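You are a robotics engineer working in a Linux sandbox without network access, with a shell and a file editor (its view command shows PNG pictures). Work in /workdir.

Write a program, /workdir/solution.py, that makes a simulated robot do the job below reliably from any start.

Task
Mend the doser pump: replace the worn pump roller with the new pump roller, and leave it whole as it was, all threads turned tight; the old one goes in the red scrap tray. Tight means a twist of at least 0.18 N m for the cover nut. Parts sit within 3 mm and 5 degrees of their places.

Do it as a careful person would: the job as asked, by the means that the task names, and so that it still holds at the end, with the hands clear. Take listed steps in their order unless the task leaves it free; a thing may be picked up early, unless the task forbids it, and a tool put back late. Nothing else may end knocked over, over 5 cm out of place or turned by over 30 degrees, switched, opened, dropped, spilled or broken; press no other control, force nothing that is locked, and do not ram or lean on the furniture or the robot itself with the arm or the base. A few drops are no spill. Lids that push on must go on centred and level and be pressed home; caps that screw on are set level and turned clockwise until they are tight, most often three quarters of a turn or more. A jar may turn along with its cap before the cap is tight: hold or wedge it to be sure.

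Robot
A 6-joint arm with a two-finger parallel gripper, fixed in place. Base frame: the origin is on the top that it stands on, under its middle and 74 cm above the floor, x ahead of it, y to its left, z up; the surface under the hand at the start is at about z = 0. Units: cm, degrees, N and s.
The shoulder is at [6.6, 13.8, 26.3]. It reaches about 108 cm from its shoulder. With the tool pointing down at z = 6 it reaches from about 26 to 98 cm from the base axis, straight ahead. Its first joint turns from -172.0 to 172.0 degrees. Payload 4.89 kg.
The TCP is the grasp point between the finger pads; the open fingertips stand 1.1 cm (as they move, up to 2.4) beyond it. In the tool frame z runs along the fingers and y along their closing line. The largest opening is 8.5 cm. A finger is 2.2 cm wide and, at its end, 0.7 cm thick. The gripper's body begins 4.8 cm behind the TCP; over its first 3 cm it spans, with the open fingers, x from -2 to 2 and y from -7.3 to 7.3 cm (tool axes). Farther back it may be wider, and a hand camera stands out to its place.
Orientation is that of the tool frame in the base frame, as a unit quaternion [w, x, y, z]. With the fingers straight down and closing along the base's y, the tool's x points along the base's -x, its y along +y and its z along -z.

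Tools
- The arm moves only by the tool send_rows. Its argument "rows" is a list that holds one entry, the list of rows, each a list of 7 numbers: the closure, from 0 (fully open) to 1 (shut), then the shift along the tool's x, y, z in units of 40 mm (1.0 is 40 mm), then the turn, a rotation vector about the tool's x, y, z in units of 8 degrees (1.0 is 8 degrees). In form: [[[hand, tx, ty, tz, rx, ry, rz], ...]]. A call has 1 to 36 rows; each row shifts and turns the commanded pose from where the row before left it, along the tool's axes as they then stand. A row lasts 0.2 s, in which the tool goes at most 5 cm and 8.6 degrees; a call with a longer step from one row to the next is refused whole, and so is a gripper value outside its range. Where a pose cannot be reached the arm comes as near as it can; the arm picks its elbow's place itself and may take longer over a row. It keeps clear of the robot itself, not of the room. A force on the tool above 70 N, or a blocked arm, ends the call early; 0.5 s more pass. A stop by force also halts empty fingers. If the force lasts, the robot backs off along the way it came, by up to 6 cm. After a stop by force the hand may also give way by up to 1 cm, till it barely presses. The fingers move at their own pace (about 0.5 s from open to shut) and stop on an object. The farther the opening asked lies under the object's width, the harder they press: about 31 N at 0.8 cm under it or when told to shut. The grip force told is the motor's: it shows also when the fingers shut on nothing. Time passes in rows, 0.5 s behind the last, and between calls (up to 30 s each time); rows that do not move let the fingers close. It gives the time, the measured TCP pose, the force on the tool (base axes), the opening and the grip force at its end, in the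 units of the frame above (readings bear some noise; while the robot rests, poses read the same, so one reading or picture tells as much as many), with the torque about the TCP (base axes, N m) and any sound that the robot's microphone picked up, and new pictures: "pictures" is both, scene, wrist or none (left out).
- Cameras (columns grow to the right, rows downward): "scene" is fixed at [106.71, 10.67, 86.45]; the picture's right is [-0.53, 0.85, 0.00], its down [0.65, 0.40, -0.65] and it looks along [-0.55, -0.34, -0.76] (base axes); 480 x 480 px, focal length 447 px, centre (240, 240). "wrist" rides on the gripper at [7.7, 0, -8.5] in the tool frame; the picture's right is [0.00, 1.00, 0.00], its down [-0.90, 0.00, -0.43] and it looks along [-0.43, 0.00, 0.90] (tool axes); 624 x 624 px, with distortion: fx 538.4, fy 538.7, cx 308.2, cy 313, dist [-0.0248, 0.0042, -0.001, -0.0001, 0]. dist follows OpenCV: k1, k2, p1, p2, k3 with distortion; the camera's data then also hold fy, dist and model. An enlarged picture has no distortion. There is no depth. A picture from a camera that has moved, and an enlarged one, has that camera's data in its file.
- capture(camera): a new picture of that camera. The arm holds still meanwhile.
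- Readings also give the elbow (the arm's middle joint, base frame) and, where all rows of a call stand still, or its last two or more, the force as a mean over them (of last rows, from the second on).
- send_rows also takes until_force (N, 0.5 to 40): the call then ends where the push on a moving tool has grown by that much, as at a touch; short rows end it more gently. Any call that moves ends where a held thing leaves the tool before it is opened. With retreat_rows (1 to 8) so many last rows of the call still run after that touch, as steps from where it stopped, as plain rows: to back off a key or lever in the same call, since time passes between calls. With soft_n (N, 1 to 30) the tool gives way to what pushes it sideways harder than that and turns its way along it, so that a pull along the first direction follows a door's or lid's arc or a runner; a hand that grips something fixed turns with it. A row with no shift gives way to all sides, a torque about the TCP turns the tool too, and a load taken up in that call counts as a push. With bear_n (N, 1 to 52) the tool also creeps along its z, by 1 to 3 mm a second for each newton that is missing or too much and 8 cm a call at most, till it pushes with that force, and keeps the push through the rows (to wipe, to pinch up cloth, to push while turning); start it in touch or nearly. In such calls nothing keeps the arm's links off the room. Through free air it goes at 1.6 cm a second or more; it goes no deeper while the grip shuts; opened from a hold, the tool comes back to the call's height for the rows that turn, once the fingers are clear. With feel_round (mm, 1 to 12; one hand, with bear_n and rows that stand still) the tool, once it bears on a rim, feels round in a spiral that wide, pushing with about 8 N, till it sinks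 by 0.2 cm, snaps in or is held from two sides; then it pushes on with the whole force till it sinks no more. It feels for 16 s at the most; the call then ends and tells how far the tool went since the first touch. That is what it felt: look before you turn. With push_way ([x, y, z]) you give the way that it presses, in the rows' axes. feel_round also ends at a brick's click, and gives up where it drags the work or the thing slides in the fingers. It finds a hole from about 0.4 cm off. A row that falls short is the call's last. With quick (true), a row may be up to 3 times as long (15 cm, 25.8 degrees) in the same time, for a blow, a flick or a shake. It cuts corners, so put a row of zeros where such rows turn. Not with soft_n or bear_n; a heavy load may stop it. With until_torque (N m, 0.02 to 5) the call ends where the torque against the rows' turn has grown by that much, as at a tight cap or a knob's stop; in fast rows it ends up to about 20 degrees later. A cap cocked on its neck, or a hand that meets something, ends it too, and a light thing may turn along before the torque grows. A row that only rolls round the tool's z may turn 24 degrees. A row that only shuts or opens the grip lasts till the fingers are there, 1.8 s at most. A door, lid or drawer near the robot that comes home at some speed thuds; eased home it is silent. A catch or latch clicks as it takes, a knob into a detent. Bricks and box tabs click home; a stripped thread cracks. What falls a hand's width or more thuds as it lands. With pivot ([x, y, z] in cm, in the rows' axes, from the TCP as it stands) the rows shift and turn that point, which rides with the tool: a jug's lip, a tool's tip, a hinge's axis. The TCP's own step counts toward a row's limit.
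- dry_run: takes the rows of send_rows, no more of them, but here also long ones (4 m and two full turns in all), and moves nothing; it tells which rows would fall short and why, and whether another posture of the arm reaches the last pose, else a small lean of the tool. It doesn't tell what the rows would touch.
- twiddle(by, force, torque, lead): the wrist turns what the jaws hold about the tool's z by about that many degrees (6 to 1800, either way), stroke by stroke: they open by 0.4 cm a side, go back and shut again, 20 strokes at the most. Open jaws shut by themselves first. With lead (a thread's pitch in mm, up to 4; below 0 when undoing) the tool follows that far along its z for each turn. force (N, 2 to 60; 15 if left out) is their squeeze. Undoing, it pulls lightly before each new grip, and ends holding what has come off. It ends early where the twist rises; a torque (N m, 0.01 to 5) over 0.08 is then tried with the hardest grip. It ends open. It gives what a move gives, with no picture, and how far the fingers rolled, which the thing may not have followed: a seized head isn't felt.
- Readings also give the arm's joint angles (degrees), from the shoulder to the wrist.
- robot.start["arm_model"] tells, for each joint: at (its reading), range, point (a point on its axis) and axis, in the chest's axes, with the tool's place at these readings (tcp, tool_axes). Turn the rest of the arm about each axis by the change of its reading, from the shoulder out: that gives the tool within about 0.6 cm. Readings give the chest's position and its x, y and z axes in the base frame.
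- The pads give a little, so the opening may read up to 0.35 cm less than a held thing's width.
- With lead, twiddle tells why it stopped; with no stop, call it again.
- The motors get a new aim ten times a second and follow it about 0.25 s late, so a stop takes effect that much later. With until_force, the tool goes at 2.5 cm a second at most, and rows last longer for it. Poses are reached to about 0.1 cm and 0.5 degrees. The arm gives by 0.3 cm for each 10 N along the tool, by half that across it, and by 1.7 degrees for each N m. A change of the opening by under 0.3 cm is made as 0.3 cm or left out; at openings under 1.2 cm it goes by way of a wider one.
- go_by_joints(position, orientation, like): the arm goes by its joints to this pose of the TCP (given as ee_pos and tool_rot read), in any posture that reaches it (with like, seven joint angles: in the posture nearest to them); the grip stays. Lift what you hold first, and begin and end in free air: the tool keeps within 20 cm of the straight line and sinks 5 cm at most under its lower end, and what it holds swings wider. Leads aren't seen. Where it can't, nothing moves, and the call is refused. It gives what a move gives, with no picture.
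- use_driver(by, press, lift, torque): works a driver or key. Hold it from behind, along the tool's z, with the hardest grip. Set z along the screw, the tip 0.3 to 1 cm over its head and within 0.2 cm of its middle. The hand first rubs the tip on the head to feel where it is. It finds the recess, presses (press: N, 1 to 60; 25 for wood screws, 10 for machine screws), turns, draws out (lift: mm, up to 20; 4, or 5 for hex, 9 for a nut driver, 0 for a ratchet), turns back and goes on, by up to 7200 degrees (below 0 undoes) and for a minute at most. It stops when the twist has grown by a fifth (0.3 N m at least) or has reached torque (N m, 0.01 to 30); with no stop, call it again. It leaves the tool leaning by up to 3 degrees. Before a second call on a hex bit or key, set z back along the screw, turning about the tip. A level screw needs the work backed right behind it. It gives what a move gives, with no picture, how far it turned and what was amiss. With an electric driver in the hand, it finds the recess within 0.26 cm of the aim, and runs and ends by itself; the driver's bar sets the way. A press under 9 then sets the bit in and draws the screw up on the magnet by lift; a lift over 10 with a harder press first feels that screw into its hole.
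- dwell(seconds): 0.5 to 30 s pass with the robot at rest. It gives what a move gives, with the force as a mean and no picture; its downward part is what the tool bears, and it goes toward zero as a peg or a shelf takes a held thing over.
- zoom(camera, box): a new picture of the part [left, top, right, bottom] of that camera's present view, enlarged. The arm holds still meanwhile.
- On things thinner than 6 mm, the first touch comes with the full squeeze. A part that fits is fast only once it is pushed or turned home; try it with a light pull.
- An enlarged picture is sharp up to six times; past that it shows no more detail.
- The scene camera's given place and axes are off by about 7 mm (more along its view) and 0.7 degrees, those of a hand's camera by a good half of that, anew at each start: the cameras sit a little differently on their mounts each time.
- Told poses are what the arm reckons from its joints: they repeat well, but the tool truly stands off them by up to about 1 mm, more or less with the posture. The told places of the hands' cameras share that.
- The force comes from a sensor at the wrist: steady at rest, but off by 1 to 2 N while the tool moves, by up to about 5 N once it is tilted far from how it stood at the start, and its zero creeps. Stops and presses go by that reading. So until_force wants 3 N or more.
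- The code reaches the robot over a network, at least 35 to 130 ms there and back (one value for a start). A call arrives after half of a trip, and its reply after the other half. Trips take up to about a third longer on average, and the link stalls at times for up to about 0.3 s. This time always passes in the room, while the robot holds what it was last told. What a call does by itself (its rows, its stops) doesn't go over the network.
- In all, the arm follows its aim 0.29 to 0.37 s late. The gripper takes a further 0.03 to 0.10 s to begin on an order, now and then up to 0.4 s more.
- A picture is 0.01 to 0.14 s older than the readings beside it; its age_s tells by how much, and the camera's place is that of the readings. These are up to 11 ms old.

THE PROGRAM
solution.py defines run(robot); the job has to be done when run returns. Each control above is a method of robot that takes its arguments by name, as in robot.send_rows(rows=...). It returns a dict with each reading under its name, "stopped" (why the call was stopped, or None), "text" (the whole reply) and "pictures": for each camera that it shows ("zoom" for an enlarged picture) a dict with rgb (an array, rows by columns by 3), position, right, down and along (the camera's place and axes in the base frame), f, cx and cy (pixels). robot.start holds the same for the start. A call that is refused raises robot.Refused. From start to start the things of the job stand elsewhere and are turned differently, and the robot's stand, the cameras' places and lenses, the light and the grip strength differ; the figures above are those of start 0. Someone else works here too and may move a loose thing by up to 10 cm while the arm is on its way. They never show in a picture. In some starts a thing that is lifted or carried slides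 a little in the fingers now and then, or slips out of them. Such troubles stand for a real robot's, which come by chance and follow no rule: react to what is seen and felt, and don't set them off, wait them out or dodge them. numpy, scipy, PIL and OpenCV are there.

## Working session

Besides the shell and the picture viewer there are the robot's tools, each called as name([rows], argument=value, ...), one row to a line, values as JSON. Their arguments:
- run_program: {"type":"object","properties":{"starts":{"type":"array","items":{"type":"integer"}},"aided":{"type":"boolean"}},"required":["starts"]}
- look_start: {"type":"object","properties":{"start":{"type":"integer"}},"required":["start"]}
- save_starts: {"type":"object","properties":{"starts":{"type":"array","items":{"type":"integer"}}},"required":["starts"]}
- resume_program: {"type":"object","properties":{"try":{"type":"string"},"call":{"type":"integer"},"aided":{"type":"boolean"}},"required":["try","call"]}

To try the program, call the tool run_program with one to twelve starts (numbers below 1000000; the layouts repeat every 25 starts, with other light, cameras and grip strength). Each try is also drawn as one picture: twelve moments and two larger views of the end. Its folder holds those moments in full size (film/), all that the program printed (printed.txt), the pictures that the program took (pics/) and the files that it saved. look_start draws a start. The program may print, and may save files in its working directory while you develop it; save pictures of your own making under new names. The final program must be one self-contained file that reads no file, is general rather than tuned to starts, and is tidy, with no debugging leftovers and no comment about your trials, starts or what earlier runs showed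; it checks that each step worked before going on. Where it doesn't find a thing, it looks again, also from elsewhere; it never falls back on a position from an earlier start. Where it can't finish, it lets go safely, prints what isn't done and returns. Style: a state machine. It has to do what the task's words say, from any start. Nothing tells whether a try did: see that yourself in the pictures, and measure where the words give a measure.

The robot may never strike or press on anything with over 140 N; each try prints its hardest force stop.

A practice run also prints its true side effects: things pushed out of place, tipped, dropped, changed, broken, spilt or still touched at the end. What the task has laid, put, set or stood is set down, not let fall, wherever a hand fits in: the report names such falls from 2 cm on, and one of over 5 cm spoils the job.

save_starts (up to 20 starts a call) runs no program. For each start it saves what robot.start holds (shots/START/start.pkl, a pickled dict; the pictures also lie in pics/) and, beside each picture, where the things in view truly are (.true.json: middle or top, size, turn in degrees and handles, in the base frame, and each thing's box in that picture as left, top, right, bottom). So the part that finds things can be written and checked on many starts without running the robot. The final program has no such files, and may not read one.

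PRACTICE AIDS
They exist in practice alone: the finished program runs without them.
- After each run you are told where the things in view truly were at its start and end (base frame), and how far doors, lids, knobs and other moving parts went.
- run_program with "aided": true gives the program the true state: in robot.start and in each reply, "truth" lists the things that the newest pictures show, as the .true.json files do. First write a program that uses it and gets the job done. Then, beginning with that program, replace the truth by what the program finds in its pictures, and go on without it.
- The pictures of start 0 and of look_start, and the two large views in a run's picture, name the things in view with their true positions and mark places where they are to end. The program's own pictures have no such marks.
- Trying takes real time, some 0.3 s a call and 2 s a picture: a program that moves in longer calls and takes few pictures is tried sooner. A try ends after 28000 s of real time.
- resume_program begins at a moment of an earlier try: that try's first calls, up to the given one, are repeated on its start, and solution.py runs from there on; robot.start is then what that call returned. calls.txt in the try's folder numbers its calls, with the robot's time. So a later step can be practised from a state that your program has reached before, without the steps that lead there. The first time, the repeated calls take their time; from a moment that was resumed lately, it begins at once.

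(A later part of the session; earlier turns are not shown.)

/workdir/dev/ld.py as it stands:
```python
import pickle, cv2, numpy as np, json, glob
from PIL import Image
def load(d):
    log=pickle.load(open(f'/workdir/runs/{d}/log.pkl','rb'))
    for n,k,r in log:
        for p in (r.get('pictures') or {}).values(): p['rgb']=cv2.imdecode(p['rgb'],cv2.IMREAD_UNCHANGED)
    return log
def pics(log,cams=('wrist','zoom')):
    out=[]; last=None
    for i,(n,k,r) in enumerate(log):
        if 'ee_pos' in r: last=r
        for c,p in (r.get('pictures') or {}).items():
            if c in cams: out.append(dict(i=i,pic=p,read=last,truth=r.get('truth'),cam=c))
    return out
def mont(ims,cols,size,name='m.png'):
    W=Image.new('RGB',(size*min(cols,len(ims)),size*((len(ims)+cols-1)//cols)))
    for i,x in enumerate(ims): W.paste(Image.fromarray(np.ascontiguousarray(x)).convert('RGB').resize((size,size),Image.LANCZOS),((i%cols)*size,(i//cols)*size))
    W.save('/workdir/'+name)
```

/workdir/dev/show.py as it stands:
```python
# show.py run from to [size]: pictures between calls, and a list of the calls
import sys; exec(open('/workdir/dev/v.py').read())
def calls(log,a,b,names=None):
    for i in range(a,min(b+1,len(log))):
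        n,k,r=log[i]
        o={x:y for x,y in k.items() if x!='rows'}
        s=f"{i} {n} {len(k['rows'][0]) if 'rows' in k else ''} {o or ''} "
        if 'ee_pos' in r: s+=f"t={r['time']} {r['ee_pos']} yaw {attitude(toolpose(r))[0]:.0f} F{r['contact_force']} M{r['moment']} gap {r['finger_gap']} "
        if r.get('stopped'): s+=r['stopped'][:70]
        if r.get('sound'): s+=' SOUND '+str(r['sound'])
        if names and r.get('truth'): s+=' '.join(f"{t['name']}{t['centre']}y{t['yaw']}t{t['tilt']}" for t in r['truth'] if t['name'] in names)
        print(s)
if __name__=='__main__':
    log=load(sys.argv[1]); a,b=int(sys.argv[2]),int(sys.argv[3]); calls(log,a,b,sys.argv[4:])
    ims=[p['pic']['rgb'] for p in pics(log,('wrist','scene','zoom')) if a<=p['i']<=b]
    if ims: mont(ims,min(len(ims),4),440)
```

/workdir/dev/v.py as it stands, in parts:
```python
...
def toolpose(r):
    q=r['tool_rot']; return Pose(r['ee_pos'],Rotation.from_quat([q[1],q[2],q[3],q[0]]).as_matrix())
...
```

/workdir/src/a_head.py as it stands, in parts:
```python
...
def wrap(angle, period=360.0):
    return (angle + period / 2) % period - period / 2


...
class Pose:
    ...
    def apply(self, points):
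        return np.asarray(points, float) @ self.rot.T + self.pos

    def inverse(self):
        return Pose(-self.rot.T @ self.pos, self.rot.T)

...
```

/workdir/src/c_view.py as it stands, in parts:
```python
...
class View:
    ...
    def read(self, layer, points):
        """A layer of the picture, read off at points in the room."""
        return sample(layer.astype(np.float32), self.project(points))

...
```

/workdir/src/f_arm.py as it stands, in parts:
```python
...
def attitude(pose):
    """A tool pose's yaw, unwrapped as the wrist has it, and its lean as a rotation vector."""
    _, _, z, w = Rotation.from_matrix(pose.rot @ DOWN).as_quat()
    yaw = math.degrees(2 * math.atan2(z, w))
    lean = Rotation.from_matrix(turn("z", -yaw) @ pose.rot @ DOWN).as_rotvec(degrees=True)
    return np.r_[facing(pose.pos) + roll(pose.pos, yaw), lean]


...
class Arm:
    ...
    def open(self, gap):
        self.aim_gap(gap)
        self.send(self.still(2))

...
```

View /workdir/m1.png

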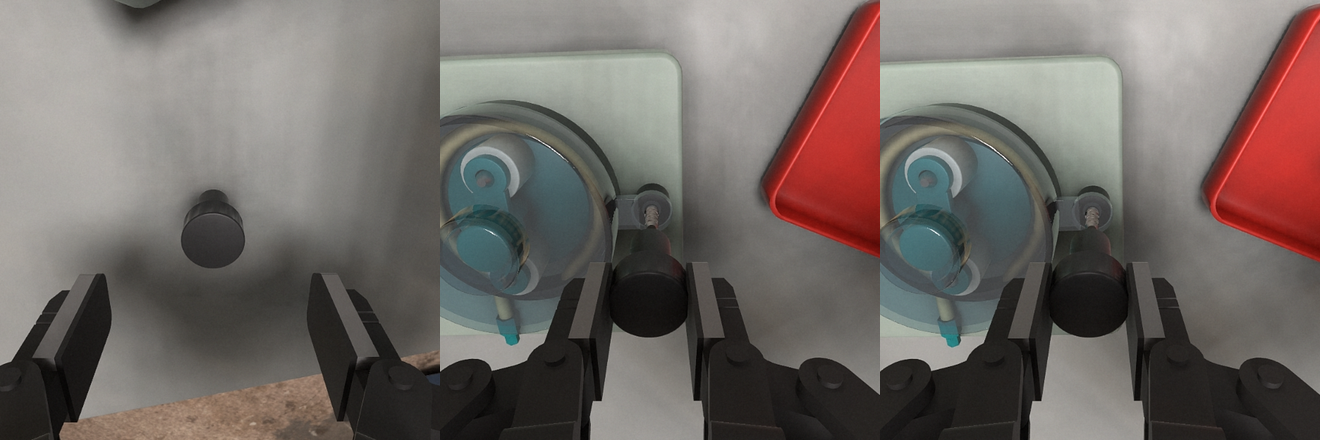

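View /workdir/m.png

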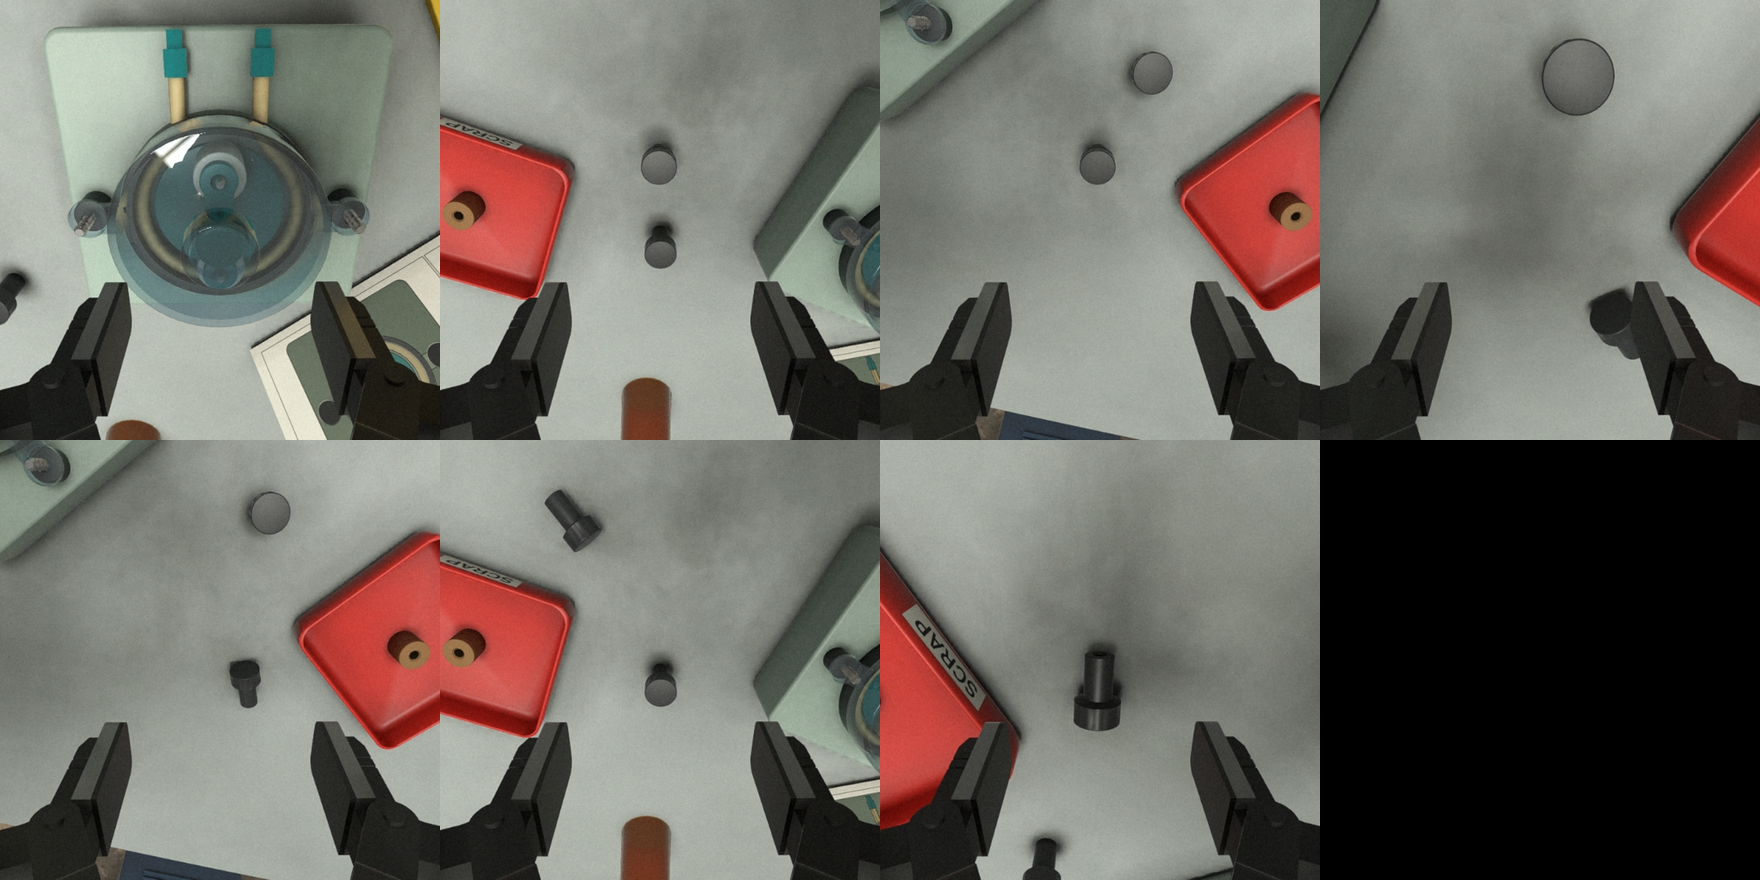

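```bash
cd /workdir; cat > dev/held.py <<'E'
import sys; exec(open('/workdir/dev/v.py').read())
def held(log):
    out=[]
    for i,(n,k,r) in enumerate(log):
        if 'ee_pos' in r and 2<r['finger_gap']<3.5 and r['finger_force']>10 and r.get('truth'):
            T=toolpose(r); c=[t for t in r['truth'] if 'centre' in t and t['size'][0]<16 and ('roller' in t['name'] or 'nut' in t['name'] or 'cover' in t['name'] or 'bridge' in t['name'])]
            w={2.2:'bridge',2.5:'roller',2.6:'nut',3.4:'pump cover'}; nm=w[min(w,key=lambda a:abs(a-0.02-r['finger_gap']))]
            c=[t for t in c if nm in t['name']]
            if not c: continue
            t=min(c,key=lambda t:np.linalg.norm(T.inverse().apply(t['centre'])-(0,0,2.5))); out.append((i,t['name'],T.inverse().apply(t['centre']),t['tilt'],round(wrap(t['yaw']-attitude(T)[0])),t['centre'][2]))
    return out
if __name__=='__main__':
  for run in sys.argv[1:]:
    log=load(run); last=None
    for h in held(log):
        if last is None or last[1]!=h[1] or np.linalg.norm(last[2]-h[2])>0.17 or abs(last[3]-h[3])>1: print(run,h[0],h[1],np.round(h[2],2),*h[3:]); last=h
E
python dev/held.py 010_start0 010_start3 010_start5; python dev/show.py 010_start0 28 73 'cover nut' | sed 's/cover nut\[6[^ ]* [^ ]* [^c]*//' | grep "send_rows 1[5-9]\|until" | cut -c1-220;  python dev/show.py 010_start0 190 205 'pump roller' | cut -c1-260
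```

```text
29 send_rows 15  t=62.2 [47.31, -20.33, 12.75] yaw 97 F[-2.2, -2.4, -2.4] M[-0.03, 0.21, -0.02] gap 2.57 cover nut[47.2, -20.3, 9.7]y128.0t0
31 send_rows 16  t=67.3 [47.4, -20.27, 12.78] yaw -203 F[-0.3, -0.3, 0.2] M[0.04, -0.06, 0.01] gap 3.65 cover nut[47.2, -20.3, 9.7]y128.0t0
34 send_rows 15  t=73.5 [47.32, -20.35, 12.87] yaw 97 F[-2.6, -1.8, -2.2] M[-0.12, 0.08, 0.01] gap 2.57 cover nut[47.2, -20.3, 9.8]y68.0t0
36 send_rows 16  t=78.6 [47.42, -20.29, 12.94] yaw -203 F[-0.4, -0.2, -0.1] M[0.02, -0.07, 0.0] gap 3.65 cover nut[47.2, -20.3, 9.8]y68.0t0
39 send_rows 15  t=84.8 [47.32, -20.3, 12.95] yaw 97 F[-2.8, -3.0, -1.6] M[0.09, -0.16, -0.03] gap 2.59 cover nut[47.2, -20.2, 9.9]y8.0t0
41 send_rows 16  t=89.9 [47.42, -20.26, 13.03] yaw -203 F[0.1, -0.1, 0.1] M[0.02, 0.0, 0.0] gap 3.65 cover nut[47.2, -20.2, 9.9]y8.0t0
44 send_rows 15  t=96.1 [47.32, -20.35, 13.12] yaw 97 F[-5.0, -3.0, 0.3] M[0.02, -0.14, 0.01] gap 2.57 cover nut[47.2, -20.2, 10.0]y-52.0t0
46 send_rows 16  t=101.6 [47.39, -20.24, 13.07] yaw -203 F[-0.6, 0.1, 0.3] M[-0.02, -0.1, 0.0] gap 3.65 cover nut[47.2, -20.2, 10.0]y-51.0t0
49 send_rows 15  t=107.8 [47.32, -20.31, 13.29] yaw 97 F[-4.9, -3.7, 0.8] M[-0.1, 0.18, -0.03] gap 2.57 cover nut[47.2, -20.2, 10.0]y-111.0t0
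50 send_rows 6 {'until_force': 4.0} t=109.1 [47.32, -20.31, 13.29] yaw 97 F[-2.9, -2.2, 0.4] M[-0.01, 0.06, -0.03] gap 2.57 stopped in row 4: the force on the tool changed by as much as was askecover nut[47.2, -20.2, 10.
53 send_rows 16  t=115.2 [47.42, -20.27, 13.26] yaw -203 F[0.2, -0.3, 0.1] M[0.04, 0.01, -0.01] gap 3.65 cover nut[47.2, -20.2, 10.0]y-111.0t0
56 send_rows 15  t=121.4 [47.3, -20.36, 13.37] yaw 97 F[-5.4, -2.7, 0.3] M[-0.09, 0.1, -0.03] gap 2.59 cover nut[47.2, -20.2, 10.1]y-171.0t0
57 send_rows 6 {'until_force': 4.0} t=122.5 [47.3, -20.35, 13.37] yaw 97 F[-4.3, -1.3, 1.1] M[0.02, -0.1, -0.03] gap 2.59 stopped in row 3: the force on the tool changed by as much as was askecover nut[47.2, -20.2, 10.1]
60 send_rows 16  t=128.7 [47.45, -20.24, 13.31] yaw -203 F[-0.2, 0.0, 0.2] M[0.0, -0.06, -0.01] gap 3.65 cover nut[47.2, -20.2, 10.1]y-171.0t0
63 send_rows 15  t=134.8 [47.3, -20.33, 13.43] yaw 97 F[-2.4, -2.1, -0.8] M[-0.01, -0.11, 0.0] gap 2.57 cover nut[47.2, -20.2, 10.2]y129.0t0
64 send_rows 6 {'until_force': 4.0} t=135.9 [47.29, -20.33, 13.43] yaw 97 F[-1.2, -0.4, 0.3] M[0.05, -0.1, 0.03] gap 2.57 stopped in row 3: the force on the tool changed by as much as was askecover nut[47.2, -20.2, 10.2]
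67 send_rows 16  t=142.5 [47.38, -20.28, 13.39] yaw -203 F[0.0, -0.4, -0.1] M[0.05, 0.0, 0.0] gap 3.65 cover nut[47.2, -20.2, 10.2]y129.0t0
70 send_rows 15  t=148.7 [47.37, -20.22, 13.55] yaw 97 F[-3.1, -1.2, 0.5] M[0.01, 0.03, 0.0] gap 2.57 cover nut[47.3, -20.1, 10.3]y69.0t2
71 send_rows 6 {'until_force': 4.0} t=150.5 [47.37, -20.25, 13.94] yaw 97 F[-0.2, -0.2, -0.1] M[0.01, -0.03, -0.01] gap 2.57 cover nut[47.3, -20.2, 10.7]y69.0t2
72 send_rows 9 {'until_force': 40.0} t=153.0 [47.42, -20.21, 17.57] yaw 97 F[0.1, -0.1, -0.2] M[0.03, -0.01, -0.01] gap 2.57 cover nut[47.3, -20.1, 14.3]y69.0t2
190 send_rows 2  t=388.7 [78.34, -17.75, 4.33] yaw -15 F[0.0, -0.2, 0.0] M[0.04, -0.03, 0.0] gap 2.48 pump roller[78.2, -17.7, 2.0]y27.0t0 pump roller[54.4, -21.7, 7.4]y-172.0t0
191 send_rows 9 {'until_force': 40.0} t=391.1 [78.34, -17.76, 7.96] yaw -15 F[0.2, -0.2, -0.2] M[0.05, 0.0, -0.01] gap 2.48 pump roller[78.2, -17.7, 5.7]y27.0t0 pump roller[54.4, -21.7, 7.4]y-172.0t0
192 send_rows 19  t=395.6 [53.81, -16.69, 14.54] yaw -81 F[0.2, -0.3, 0.2] M[0.04, 0.02, -0.02] gap 2.48 pump roller[53.7, -16.7, 12.2]y-40.0t0 pump roller[54.4, -21.7, 7.4]y-172.0t0
193 capture  {'camera': 'wrist'} pump roller[53.7, -16.7, 12.2]y-40.0t0 pump roller[54.4, -21.7, 7.4]y-172.0t0
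194 send_rows 3  t=397.1 [53.82, -16.71, 13.55] yaw -81 F[-0.2, -0.1, 0.3] M[0.01, -0.05, 0.0] gap 2.48 pump roller[53.8, -16.6, 11.2]y-40.0t0 pump roller[54.4, -21.7, 7.4]y-172.0t0
195 send_rows 36 {'until_force': 4.0} t=399.6 [53.79, -16.75, 12.73] yaw -81 F[-1.7, -1.6, 0.8] M[0.02, 0.05, -0.01] gap 2.48 stopped in row 10: the force on the tool changed by as much as was askpump roller[53.7, -16.7, 10.4]y-40.0t0 pump roller[54.4, -21.7, 
196 send_rows 4  t=401.1 [53.77, -16.66, 14.53] yaw -81 F[0.3, -0.2, -0.1] M[0.03, 0.02, -0.02] gap 2.48 pump roller[53.7, -16.6, 12.2]y-40.0t1 pump roller[54.4, -21.7, 7.4]y-172.0t0
197 send_rows 7  t=403.1 [53.82, -16.76, 14.62] yaw -81 F[-0.2, -0.2, -0.2] M[0.03, -0.06, -0.02] gap 2.48 pump roller[53.8, -16.7, 12.3]y-40.0t0 pump roller[54.4, -21.7, 7.4]y-172.0t0
198 capture  {'camera': 'wrist'} pump roller[53.8, -16.7, 12.3]y-40.0t0 pump roller[54.4, -21.7, 7.4]y-172.0t0
199 send_rows 3  t=404.6 [53.78, -16.63, 13.61] yaw -82 F[0.4, -0.5, 0.3] M[0.07, 0.03, -0.01] gap 2.48 pump roller[53.7, -16.6, 11.3]y-40.0t0 pump roller[54.4, -21.7, 7.4]y-172.0t0
200 send_rows 36 {'until_force': 4.0} t=407.1 [53.72, -16.72, 12.66] yaw -82 F[-0.5, -1.4, 0.6] M[0.04, 0.0, -0.01] gap 2.48 stopped in row 10: the force on the tool changed by as much as was askpump roller[53.7, -16.6, 10.4]y-40.0t0 pump roller[54.4, -21.7, 7
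201 send_rows 5  t=408.8 [53.71, -16.63, 14.7] yaw -81 F[-0.3, -0.5, -0.4] M[0.06, -0.07, -0.01] gap 2.48 pump roller[53.6, -16.5, 12.4]y-40.0t1 pump roller[54.4, -21.7, 7.4]y-172.0t0
202 send_rows 7  t=410.9 [53.72, -16.72, 14.69] yaw -82 F[-0.4, -0.5, -0.2] M[0.07, -0.08, -0.01] gap 2.48 pump roller[53.7, -16.6, 12.4]y-40.0t1 pump roller[54.4, -21.7, 7.4]y-172.0t0
203 capture  {'camera': 'wrist'} pump roller[53.7, -16.6, 12.4]y-40.0t1 pump roller[54.4, -21.7, 7.4]y-172.0t0
204 send_rows 3  t=412.3 [53.74, -16.7, 13.55] yaw -81 F[0.3, -0.4, 0.4] M[0.06, 0.01, 0.0] gap 2.48 pump roller[53.7, -16.6, 11.2]y-40.0t0 pump roller[54.4, -21.7, 7.4]y-172.0t0
205 send_rows 36 {'until_force': 4.0} t=419.7 [53.69, -16.74, 9.74] yaw -82 F[0.1, -0.3, 0.9] M[0.04, -0.03, 0.01] gap 2.48 stopped in row 34: the force on the tool changed by as much as was askpump roller[53.7, -16.7, 7.4]y-40.0t1 pump roller[54.4, -21.7, 7.4Traceback (most recent call last):
  File "/workdir/dev/held.py", line 15, in <module>
    for h in held(log):
             ~~~~^^^^^
  File "/workdir/dev/held.py", line 6, in held
    T=toolpose(r); c=[t for t in r['truth'] if 'centre' in t and t['size'][0]<16 and ('roller' in t['name'] or 'nut' in t['name'] or 'cover' in t['name'] or 'bridge' in t['name'])]
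                                                                 ~^^^^^^^^
KeyError: 'size'
```

```bash
cd /workdir && ls && wc -l src/*.py && cat src/a_head.py src/b_shape.py
```

```text
dev
m.png
m1.png
pics
runs
shots
solution.py
src
start0
  102 src/a_head.py
  120 src/b_shape.py
  231 src/c_view.py
  104 src/d_find.py
   39 src/e_chart.py
  125 src/f_arm.py
  581 src/g_job.py
 1302 total
"""Mend the doser pump: swap its worn roller for the new one and close it up again.

Parts are found by fitting the edges of simple solid models to the hand camera's pictures.
Units are cm, degrees, N and N m; places are in the base frame unless a name says otherwise.
"""
import copy
import math
from dataclasses import dataclass
from functools import cached_property

import cv2
import numpy as np
from scipy import ndimage
from scipy.spatial.transform import Rotation

UP = np.array([0.0, 0.0, 1.0])


class Trouble(Exception):
    """A step cannot be done."""


class Blocked(Trouble):
    """The arm did not get where it was sent."""


class Slipped(Exception):
    """The held part has left the fingers."""


# ---------------------------------------------------------------- geometry

def unit(vector):
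    return vector / np.maximum(np.linalg.norm(vector, axis=-1, keepdims=True), 1e-9)


def wrap(angle, period=360.0):
    return (angle + period / 2) % period - period / 2


def turn(axis, angle):
    return Rotation.from_euler(axis, angle, degrees=True).as_matrix()


def bearing(vector):
    return math.degrees(math.atan2(vector[1], vector[0]))


def heading(angle):
    return np.array([math.cos(math.radians(angle)), math.sin(math.radians(angle)), 0.0])


def raised(place, z):
    return np.array([place[0], place[1], z], float)


def levelling(axis):
    """The least rotation that points an axis up."""
    return Rotation.align_vectors([UP], [axis])[0].as_matrix()


def apart(one, other):
    """Level distance between two places."""
    return math.hypot(one[0] - other[0], one[1] - other[1])


class Pose:
    """A rigid placement: rotation matrix and origin."""

    def __init__(self, pos=(0, 0, 0), rot=np.eye(3)):
        self.pos = np.array(pos, float)
        self.rot = np.array(rot, float)

    def __matmul__(self, other):
        return Pose(self.apply(other.pos), self.rot @ other.rot)

    def apply(self, points):
        return np.asarray(points, float) @ self.rot.T + self.pos

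    def inverse(self):
        return Pose(-self.rot.T @ self.pos, self.rot.T)

    def nudged(self, step, axes=np.eye(3)):
        """Shifted by step[:3] and turned about its origin by step[3:] (radians), in the given axes."""
        return Pose(self.pos + axes @ step[:3], cv2.Rodrigues(axes @ step[3:])[0] @ self.rot)

    def lifted(self, height):
        return Pose(self.pos + height * UP, self.rot)

    @property
    def axis(self):
        return self.rot[:, 2]

    @property
    def yaw(self):
        return bearing(self.rot[:, 0])

    @property
    def tilt(self):
        return math.degrees(math.acos(np.clip(self.rot[2, 2], -1, 1)))


# ---------------------------------------------------------------- models

def circle(x, y, radius, z):
    count = int(np.clip(22 * radius, 14, 72))
    angle = (np.arange(count) + 0.5) * 2 * np.pi / count
    cos, sin, zero = np.cos(angle), np.sin(angle), np.zeros(count)
    return np.c_[x + radius * cos, y + radius * sin, z + zero], np.c_[-sin, cos, zero]


def line(start, end, spacing=0.3):
    start, end = np.array(start, float), np.array(end, float)
    count = max(2, round(np.linalg.norm(end - start) / spacing))
    share = (np.arange(count)[:, None] + 0.5) / count
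    return start + share * (end - start), np.tile(unit(end - start), (count, 1))


class Shape:
    """Edges of a thing: upright drums (x, y, radius, foot, top) and marks (points, tangents).

    Drums hide what lies behind them, glass drums do not."""

    def __init__(self, drums=(), glass=(), marks=()):
        self.drums, self.glass, self.marks = list(drums), list(glass), list(marks)

    def __add__(self, other):
        return Shape(self.drums + other.drums, self.glass + other.glass, self.marks + other.marks)

    def at(self, x, y, z):
        def shifted(drums):
            return [(a + x, b + y, r, foot + z, top + z) for a, b, r, foot, top in drums]
        marks = [(points + (x, y, z), tangents) for points, tangents in self.marks]
        return Shape(shifted(self.drums), shifted(self.glass), marks)

    def swollen(self, margin):
        """A solid that wraps the shape, glass and all."""
        return Shape([(x, y, r + margin, foot - margin, top + margin)
                      for x, y, r, foot, top in self.drums + self.glass])

    def outline(self, eye):
        """Points and tangents of the edges seen from eye, all in the shape's frame."""
        edges = list(self.marks)
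        for x, y, radius, foot, top in self.drums + self.glass:
            edges += [circle(x, y, radius, foot), circle(x, y, radius, top)]
            distance = apart(eye, (x, y))
            if distance > 1.5 * radius:
                spread = math.degrees(math.acos(radius / distance))
                for side in (-spread, spread):
                    at = (x, y, 0) + radius * heading(bearing(eye[:2] - (x, y)) + side)
                    edges.append(line(raised(at, foot), raised(at, top)))
        points, tangents = (np.vstack(column) for column in zip(*edges))
        seen = ~self.hides(points, eye)
        return points[seen], tangents[seen]

    def hides(self, points, eye):
        way = eye - points
        way[np.abs(way) < 1e-9] = 1e-9
        hidden = np.zeros(points.shape[:-1], bool)
        for x, y, radius, foot, top in self.drums:
            off = points[..., :2] - (x, y)
            a, b = (way[..., :2] ** 2).sum(-1), (off * way[..., :2]).sum(-1)
            root = np.sqrt(np.maximum(b * b - a * ((off ** 2).sum(-1) - (radius - 0.02) ** 2), 0))
            low, high = ((z - points[..., 2]) / way[..., 2] for z in (foot + 0.02, top - 0.02))
            enter = np.maximum(np.maximum((-b - root) / a, np.minimum(low, high)), 0)
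            hidden |= np.minimum((-b + root) / a, np.maximum(low, high)) > enter
        return hidden


@dataclass
class Kind:
    """A sort of part. Its frame has z along its bore and the origin under its foot."""
    shape: Shape
    height: float
    radius: float       # of its footprint
    width: float        # where it is gripped
    bite: float         # how far the fingertips reach below its top
    across: float       # the hand's yaw in the part's frame, for a grip on the pump
    is_round: bool
    rests: list         # ways to lie: tilt, and the height of its middle


# The pump's frame lies on the table under the rotor, x towards a stud, the hoses at -y.
STUD_X, PIN_Y = 6.8, 2.5
BODY_TOP, RING_TOP, STUD_TOP, PIN_TOP, COVER_TOP, PUMP_TOP = 5.8, 7.2, 9.2, 9.5, 10.0, 11.6
ROLLER_SEAT, BRIDGE_SEAT, COVER_SEAT, NUT_SEAT = 6.2, 8.6, 7.2, 7.7
BOARD_TOP, TRAY_FLOOR, TRAY_RIM = 0.8, 0.4, 3.0
PITCH = 0.125

HOUSING = Shape(
    drums=[(x, 0, 0.9, BODY_TOP, RING_TOP) for x in (STUD_X, -STUD_X)] + [(0, 0, 5.2, BODY_TOP, RING_TOP)],
    marks=[circle(0, 0, 4.6, RING_TOP)]
    + [line((-7.4, y, 5.65), (7.4, y, 5.65), 0.7) for y in (-8.94, 6.94)]
    + [line((x, -8, 5.65), (x, 6, 5.65), 0.7) for x in (-8.34, 8.34)])
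PUMP_BULK = Shape([(0, 0, 5.4, 0, PUMP_TOP), (STUD_X, 0, 1.5, 0, PUMP_TOP), (-STUD_X, 0, 1.5, 0, PUMP_TOP),
                   (0, -1, 9.2, 0, 7.2)] + [(x, y, 3.0, 0, BODY_TOP) for x in (6, -6) for y in (4.6, -6.6)])
PUMP_COLOURS = [
    ("green", BODY_TOP, lambda x, y: (abs(x) < 8) & (abs(y + 1) < 7.6) & (np.hypot(x, y) > 8)),
    ("teal", 6.6, lambda x, y: (abs(abs(x) - 2) < 0.6) & (abs(y + 7.7) < 0.9)),
    ("glass", 8.0, lambda x, y: np.hypot(x, y) < 4.5),
    ("black", 9.0, lambda x, y: np.hypot(abs(x) - STUD_X, y) < 1.0)]

NUT = Kind(
    Shape(drums=[(0, 0, 0.78, 0, 2.6), (0, 0, 1.295, 2.6, 3.83)]),
    height=3.83, radius=1.3, width=2.6, bite=1.2, across=0, is_round=True,
    rests=[(0, 1.92), (85, 1.2), (180, 1.92)])
COVER = Kind(
    Shape(glass=[(0, 0, 5.18, 0, 2.77), (0, 0, 1.67, 2.8, 4.35)] + [(x, 0, 1.0, 0, 0.5) for x in (STUD_X, -STUD_X)]),
    height=4.35, radius=7.8, width=3.4, bite=1.3, across=90, is_round=False,
    rests=[(0, 2.18)])
BRIDGE = Kind(
    Shape(drums=[(0, 0, 1.08, 0.5, 2.05)] + [(0, y, 0.9, 0, 0.5) for y in (PIN_Y, -PIN_Y)],
          marks=[circle(0, y, 0.42, z) for y in (PIN_Y, -PIN_Y) for z in (0, 0.5)]
          + [line((x, y, 0.5), (x, 1.8 * y, 0.5)) for x in (0.6, -0.6) for y in (1, -1)]),
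    height=2.05, radius=3.4, width=2.2, bite=1.3, across=90, is_round=False,
    rests=[(0, 1.03), (90, 1.08), (180, 1.03)])
ROLLER = Kind(
    Shape(drums=[(0, 0, 1.25, 0, 2.39)], marks=[circle(0, 0, 0.42, z) for z in (0, 2.39)]),
    height=2.39, radius=1.25, width=2.5, bite=1.15, across=90, is_round=True,
    rests=[(0, 1.2), (25, 1.6), (90, 1.25)])
```

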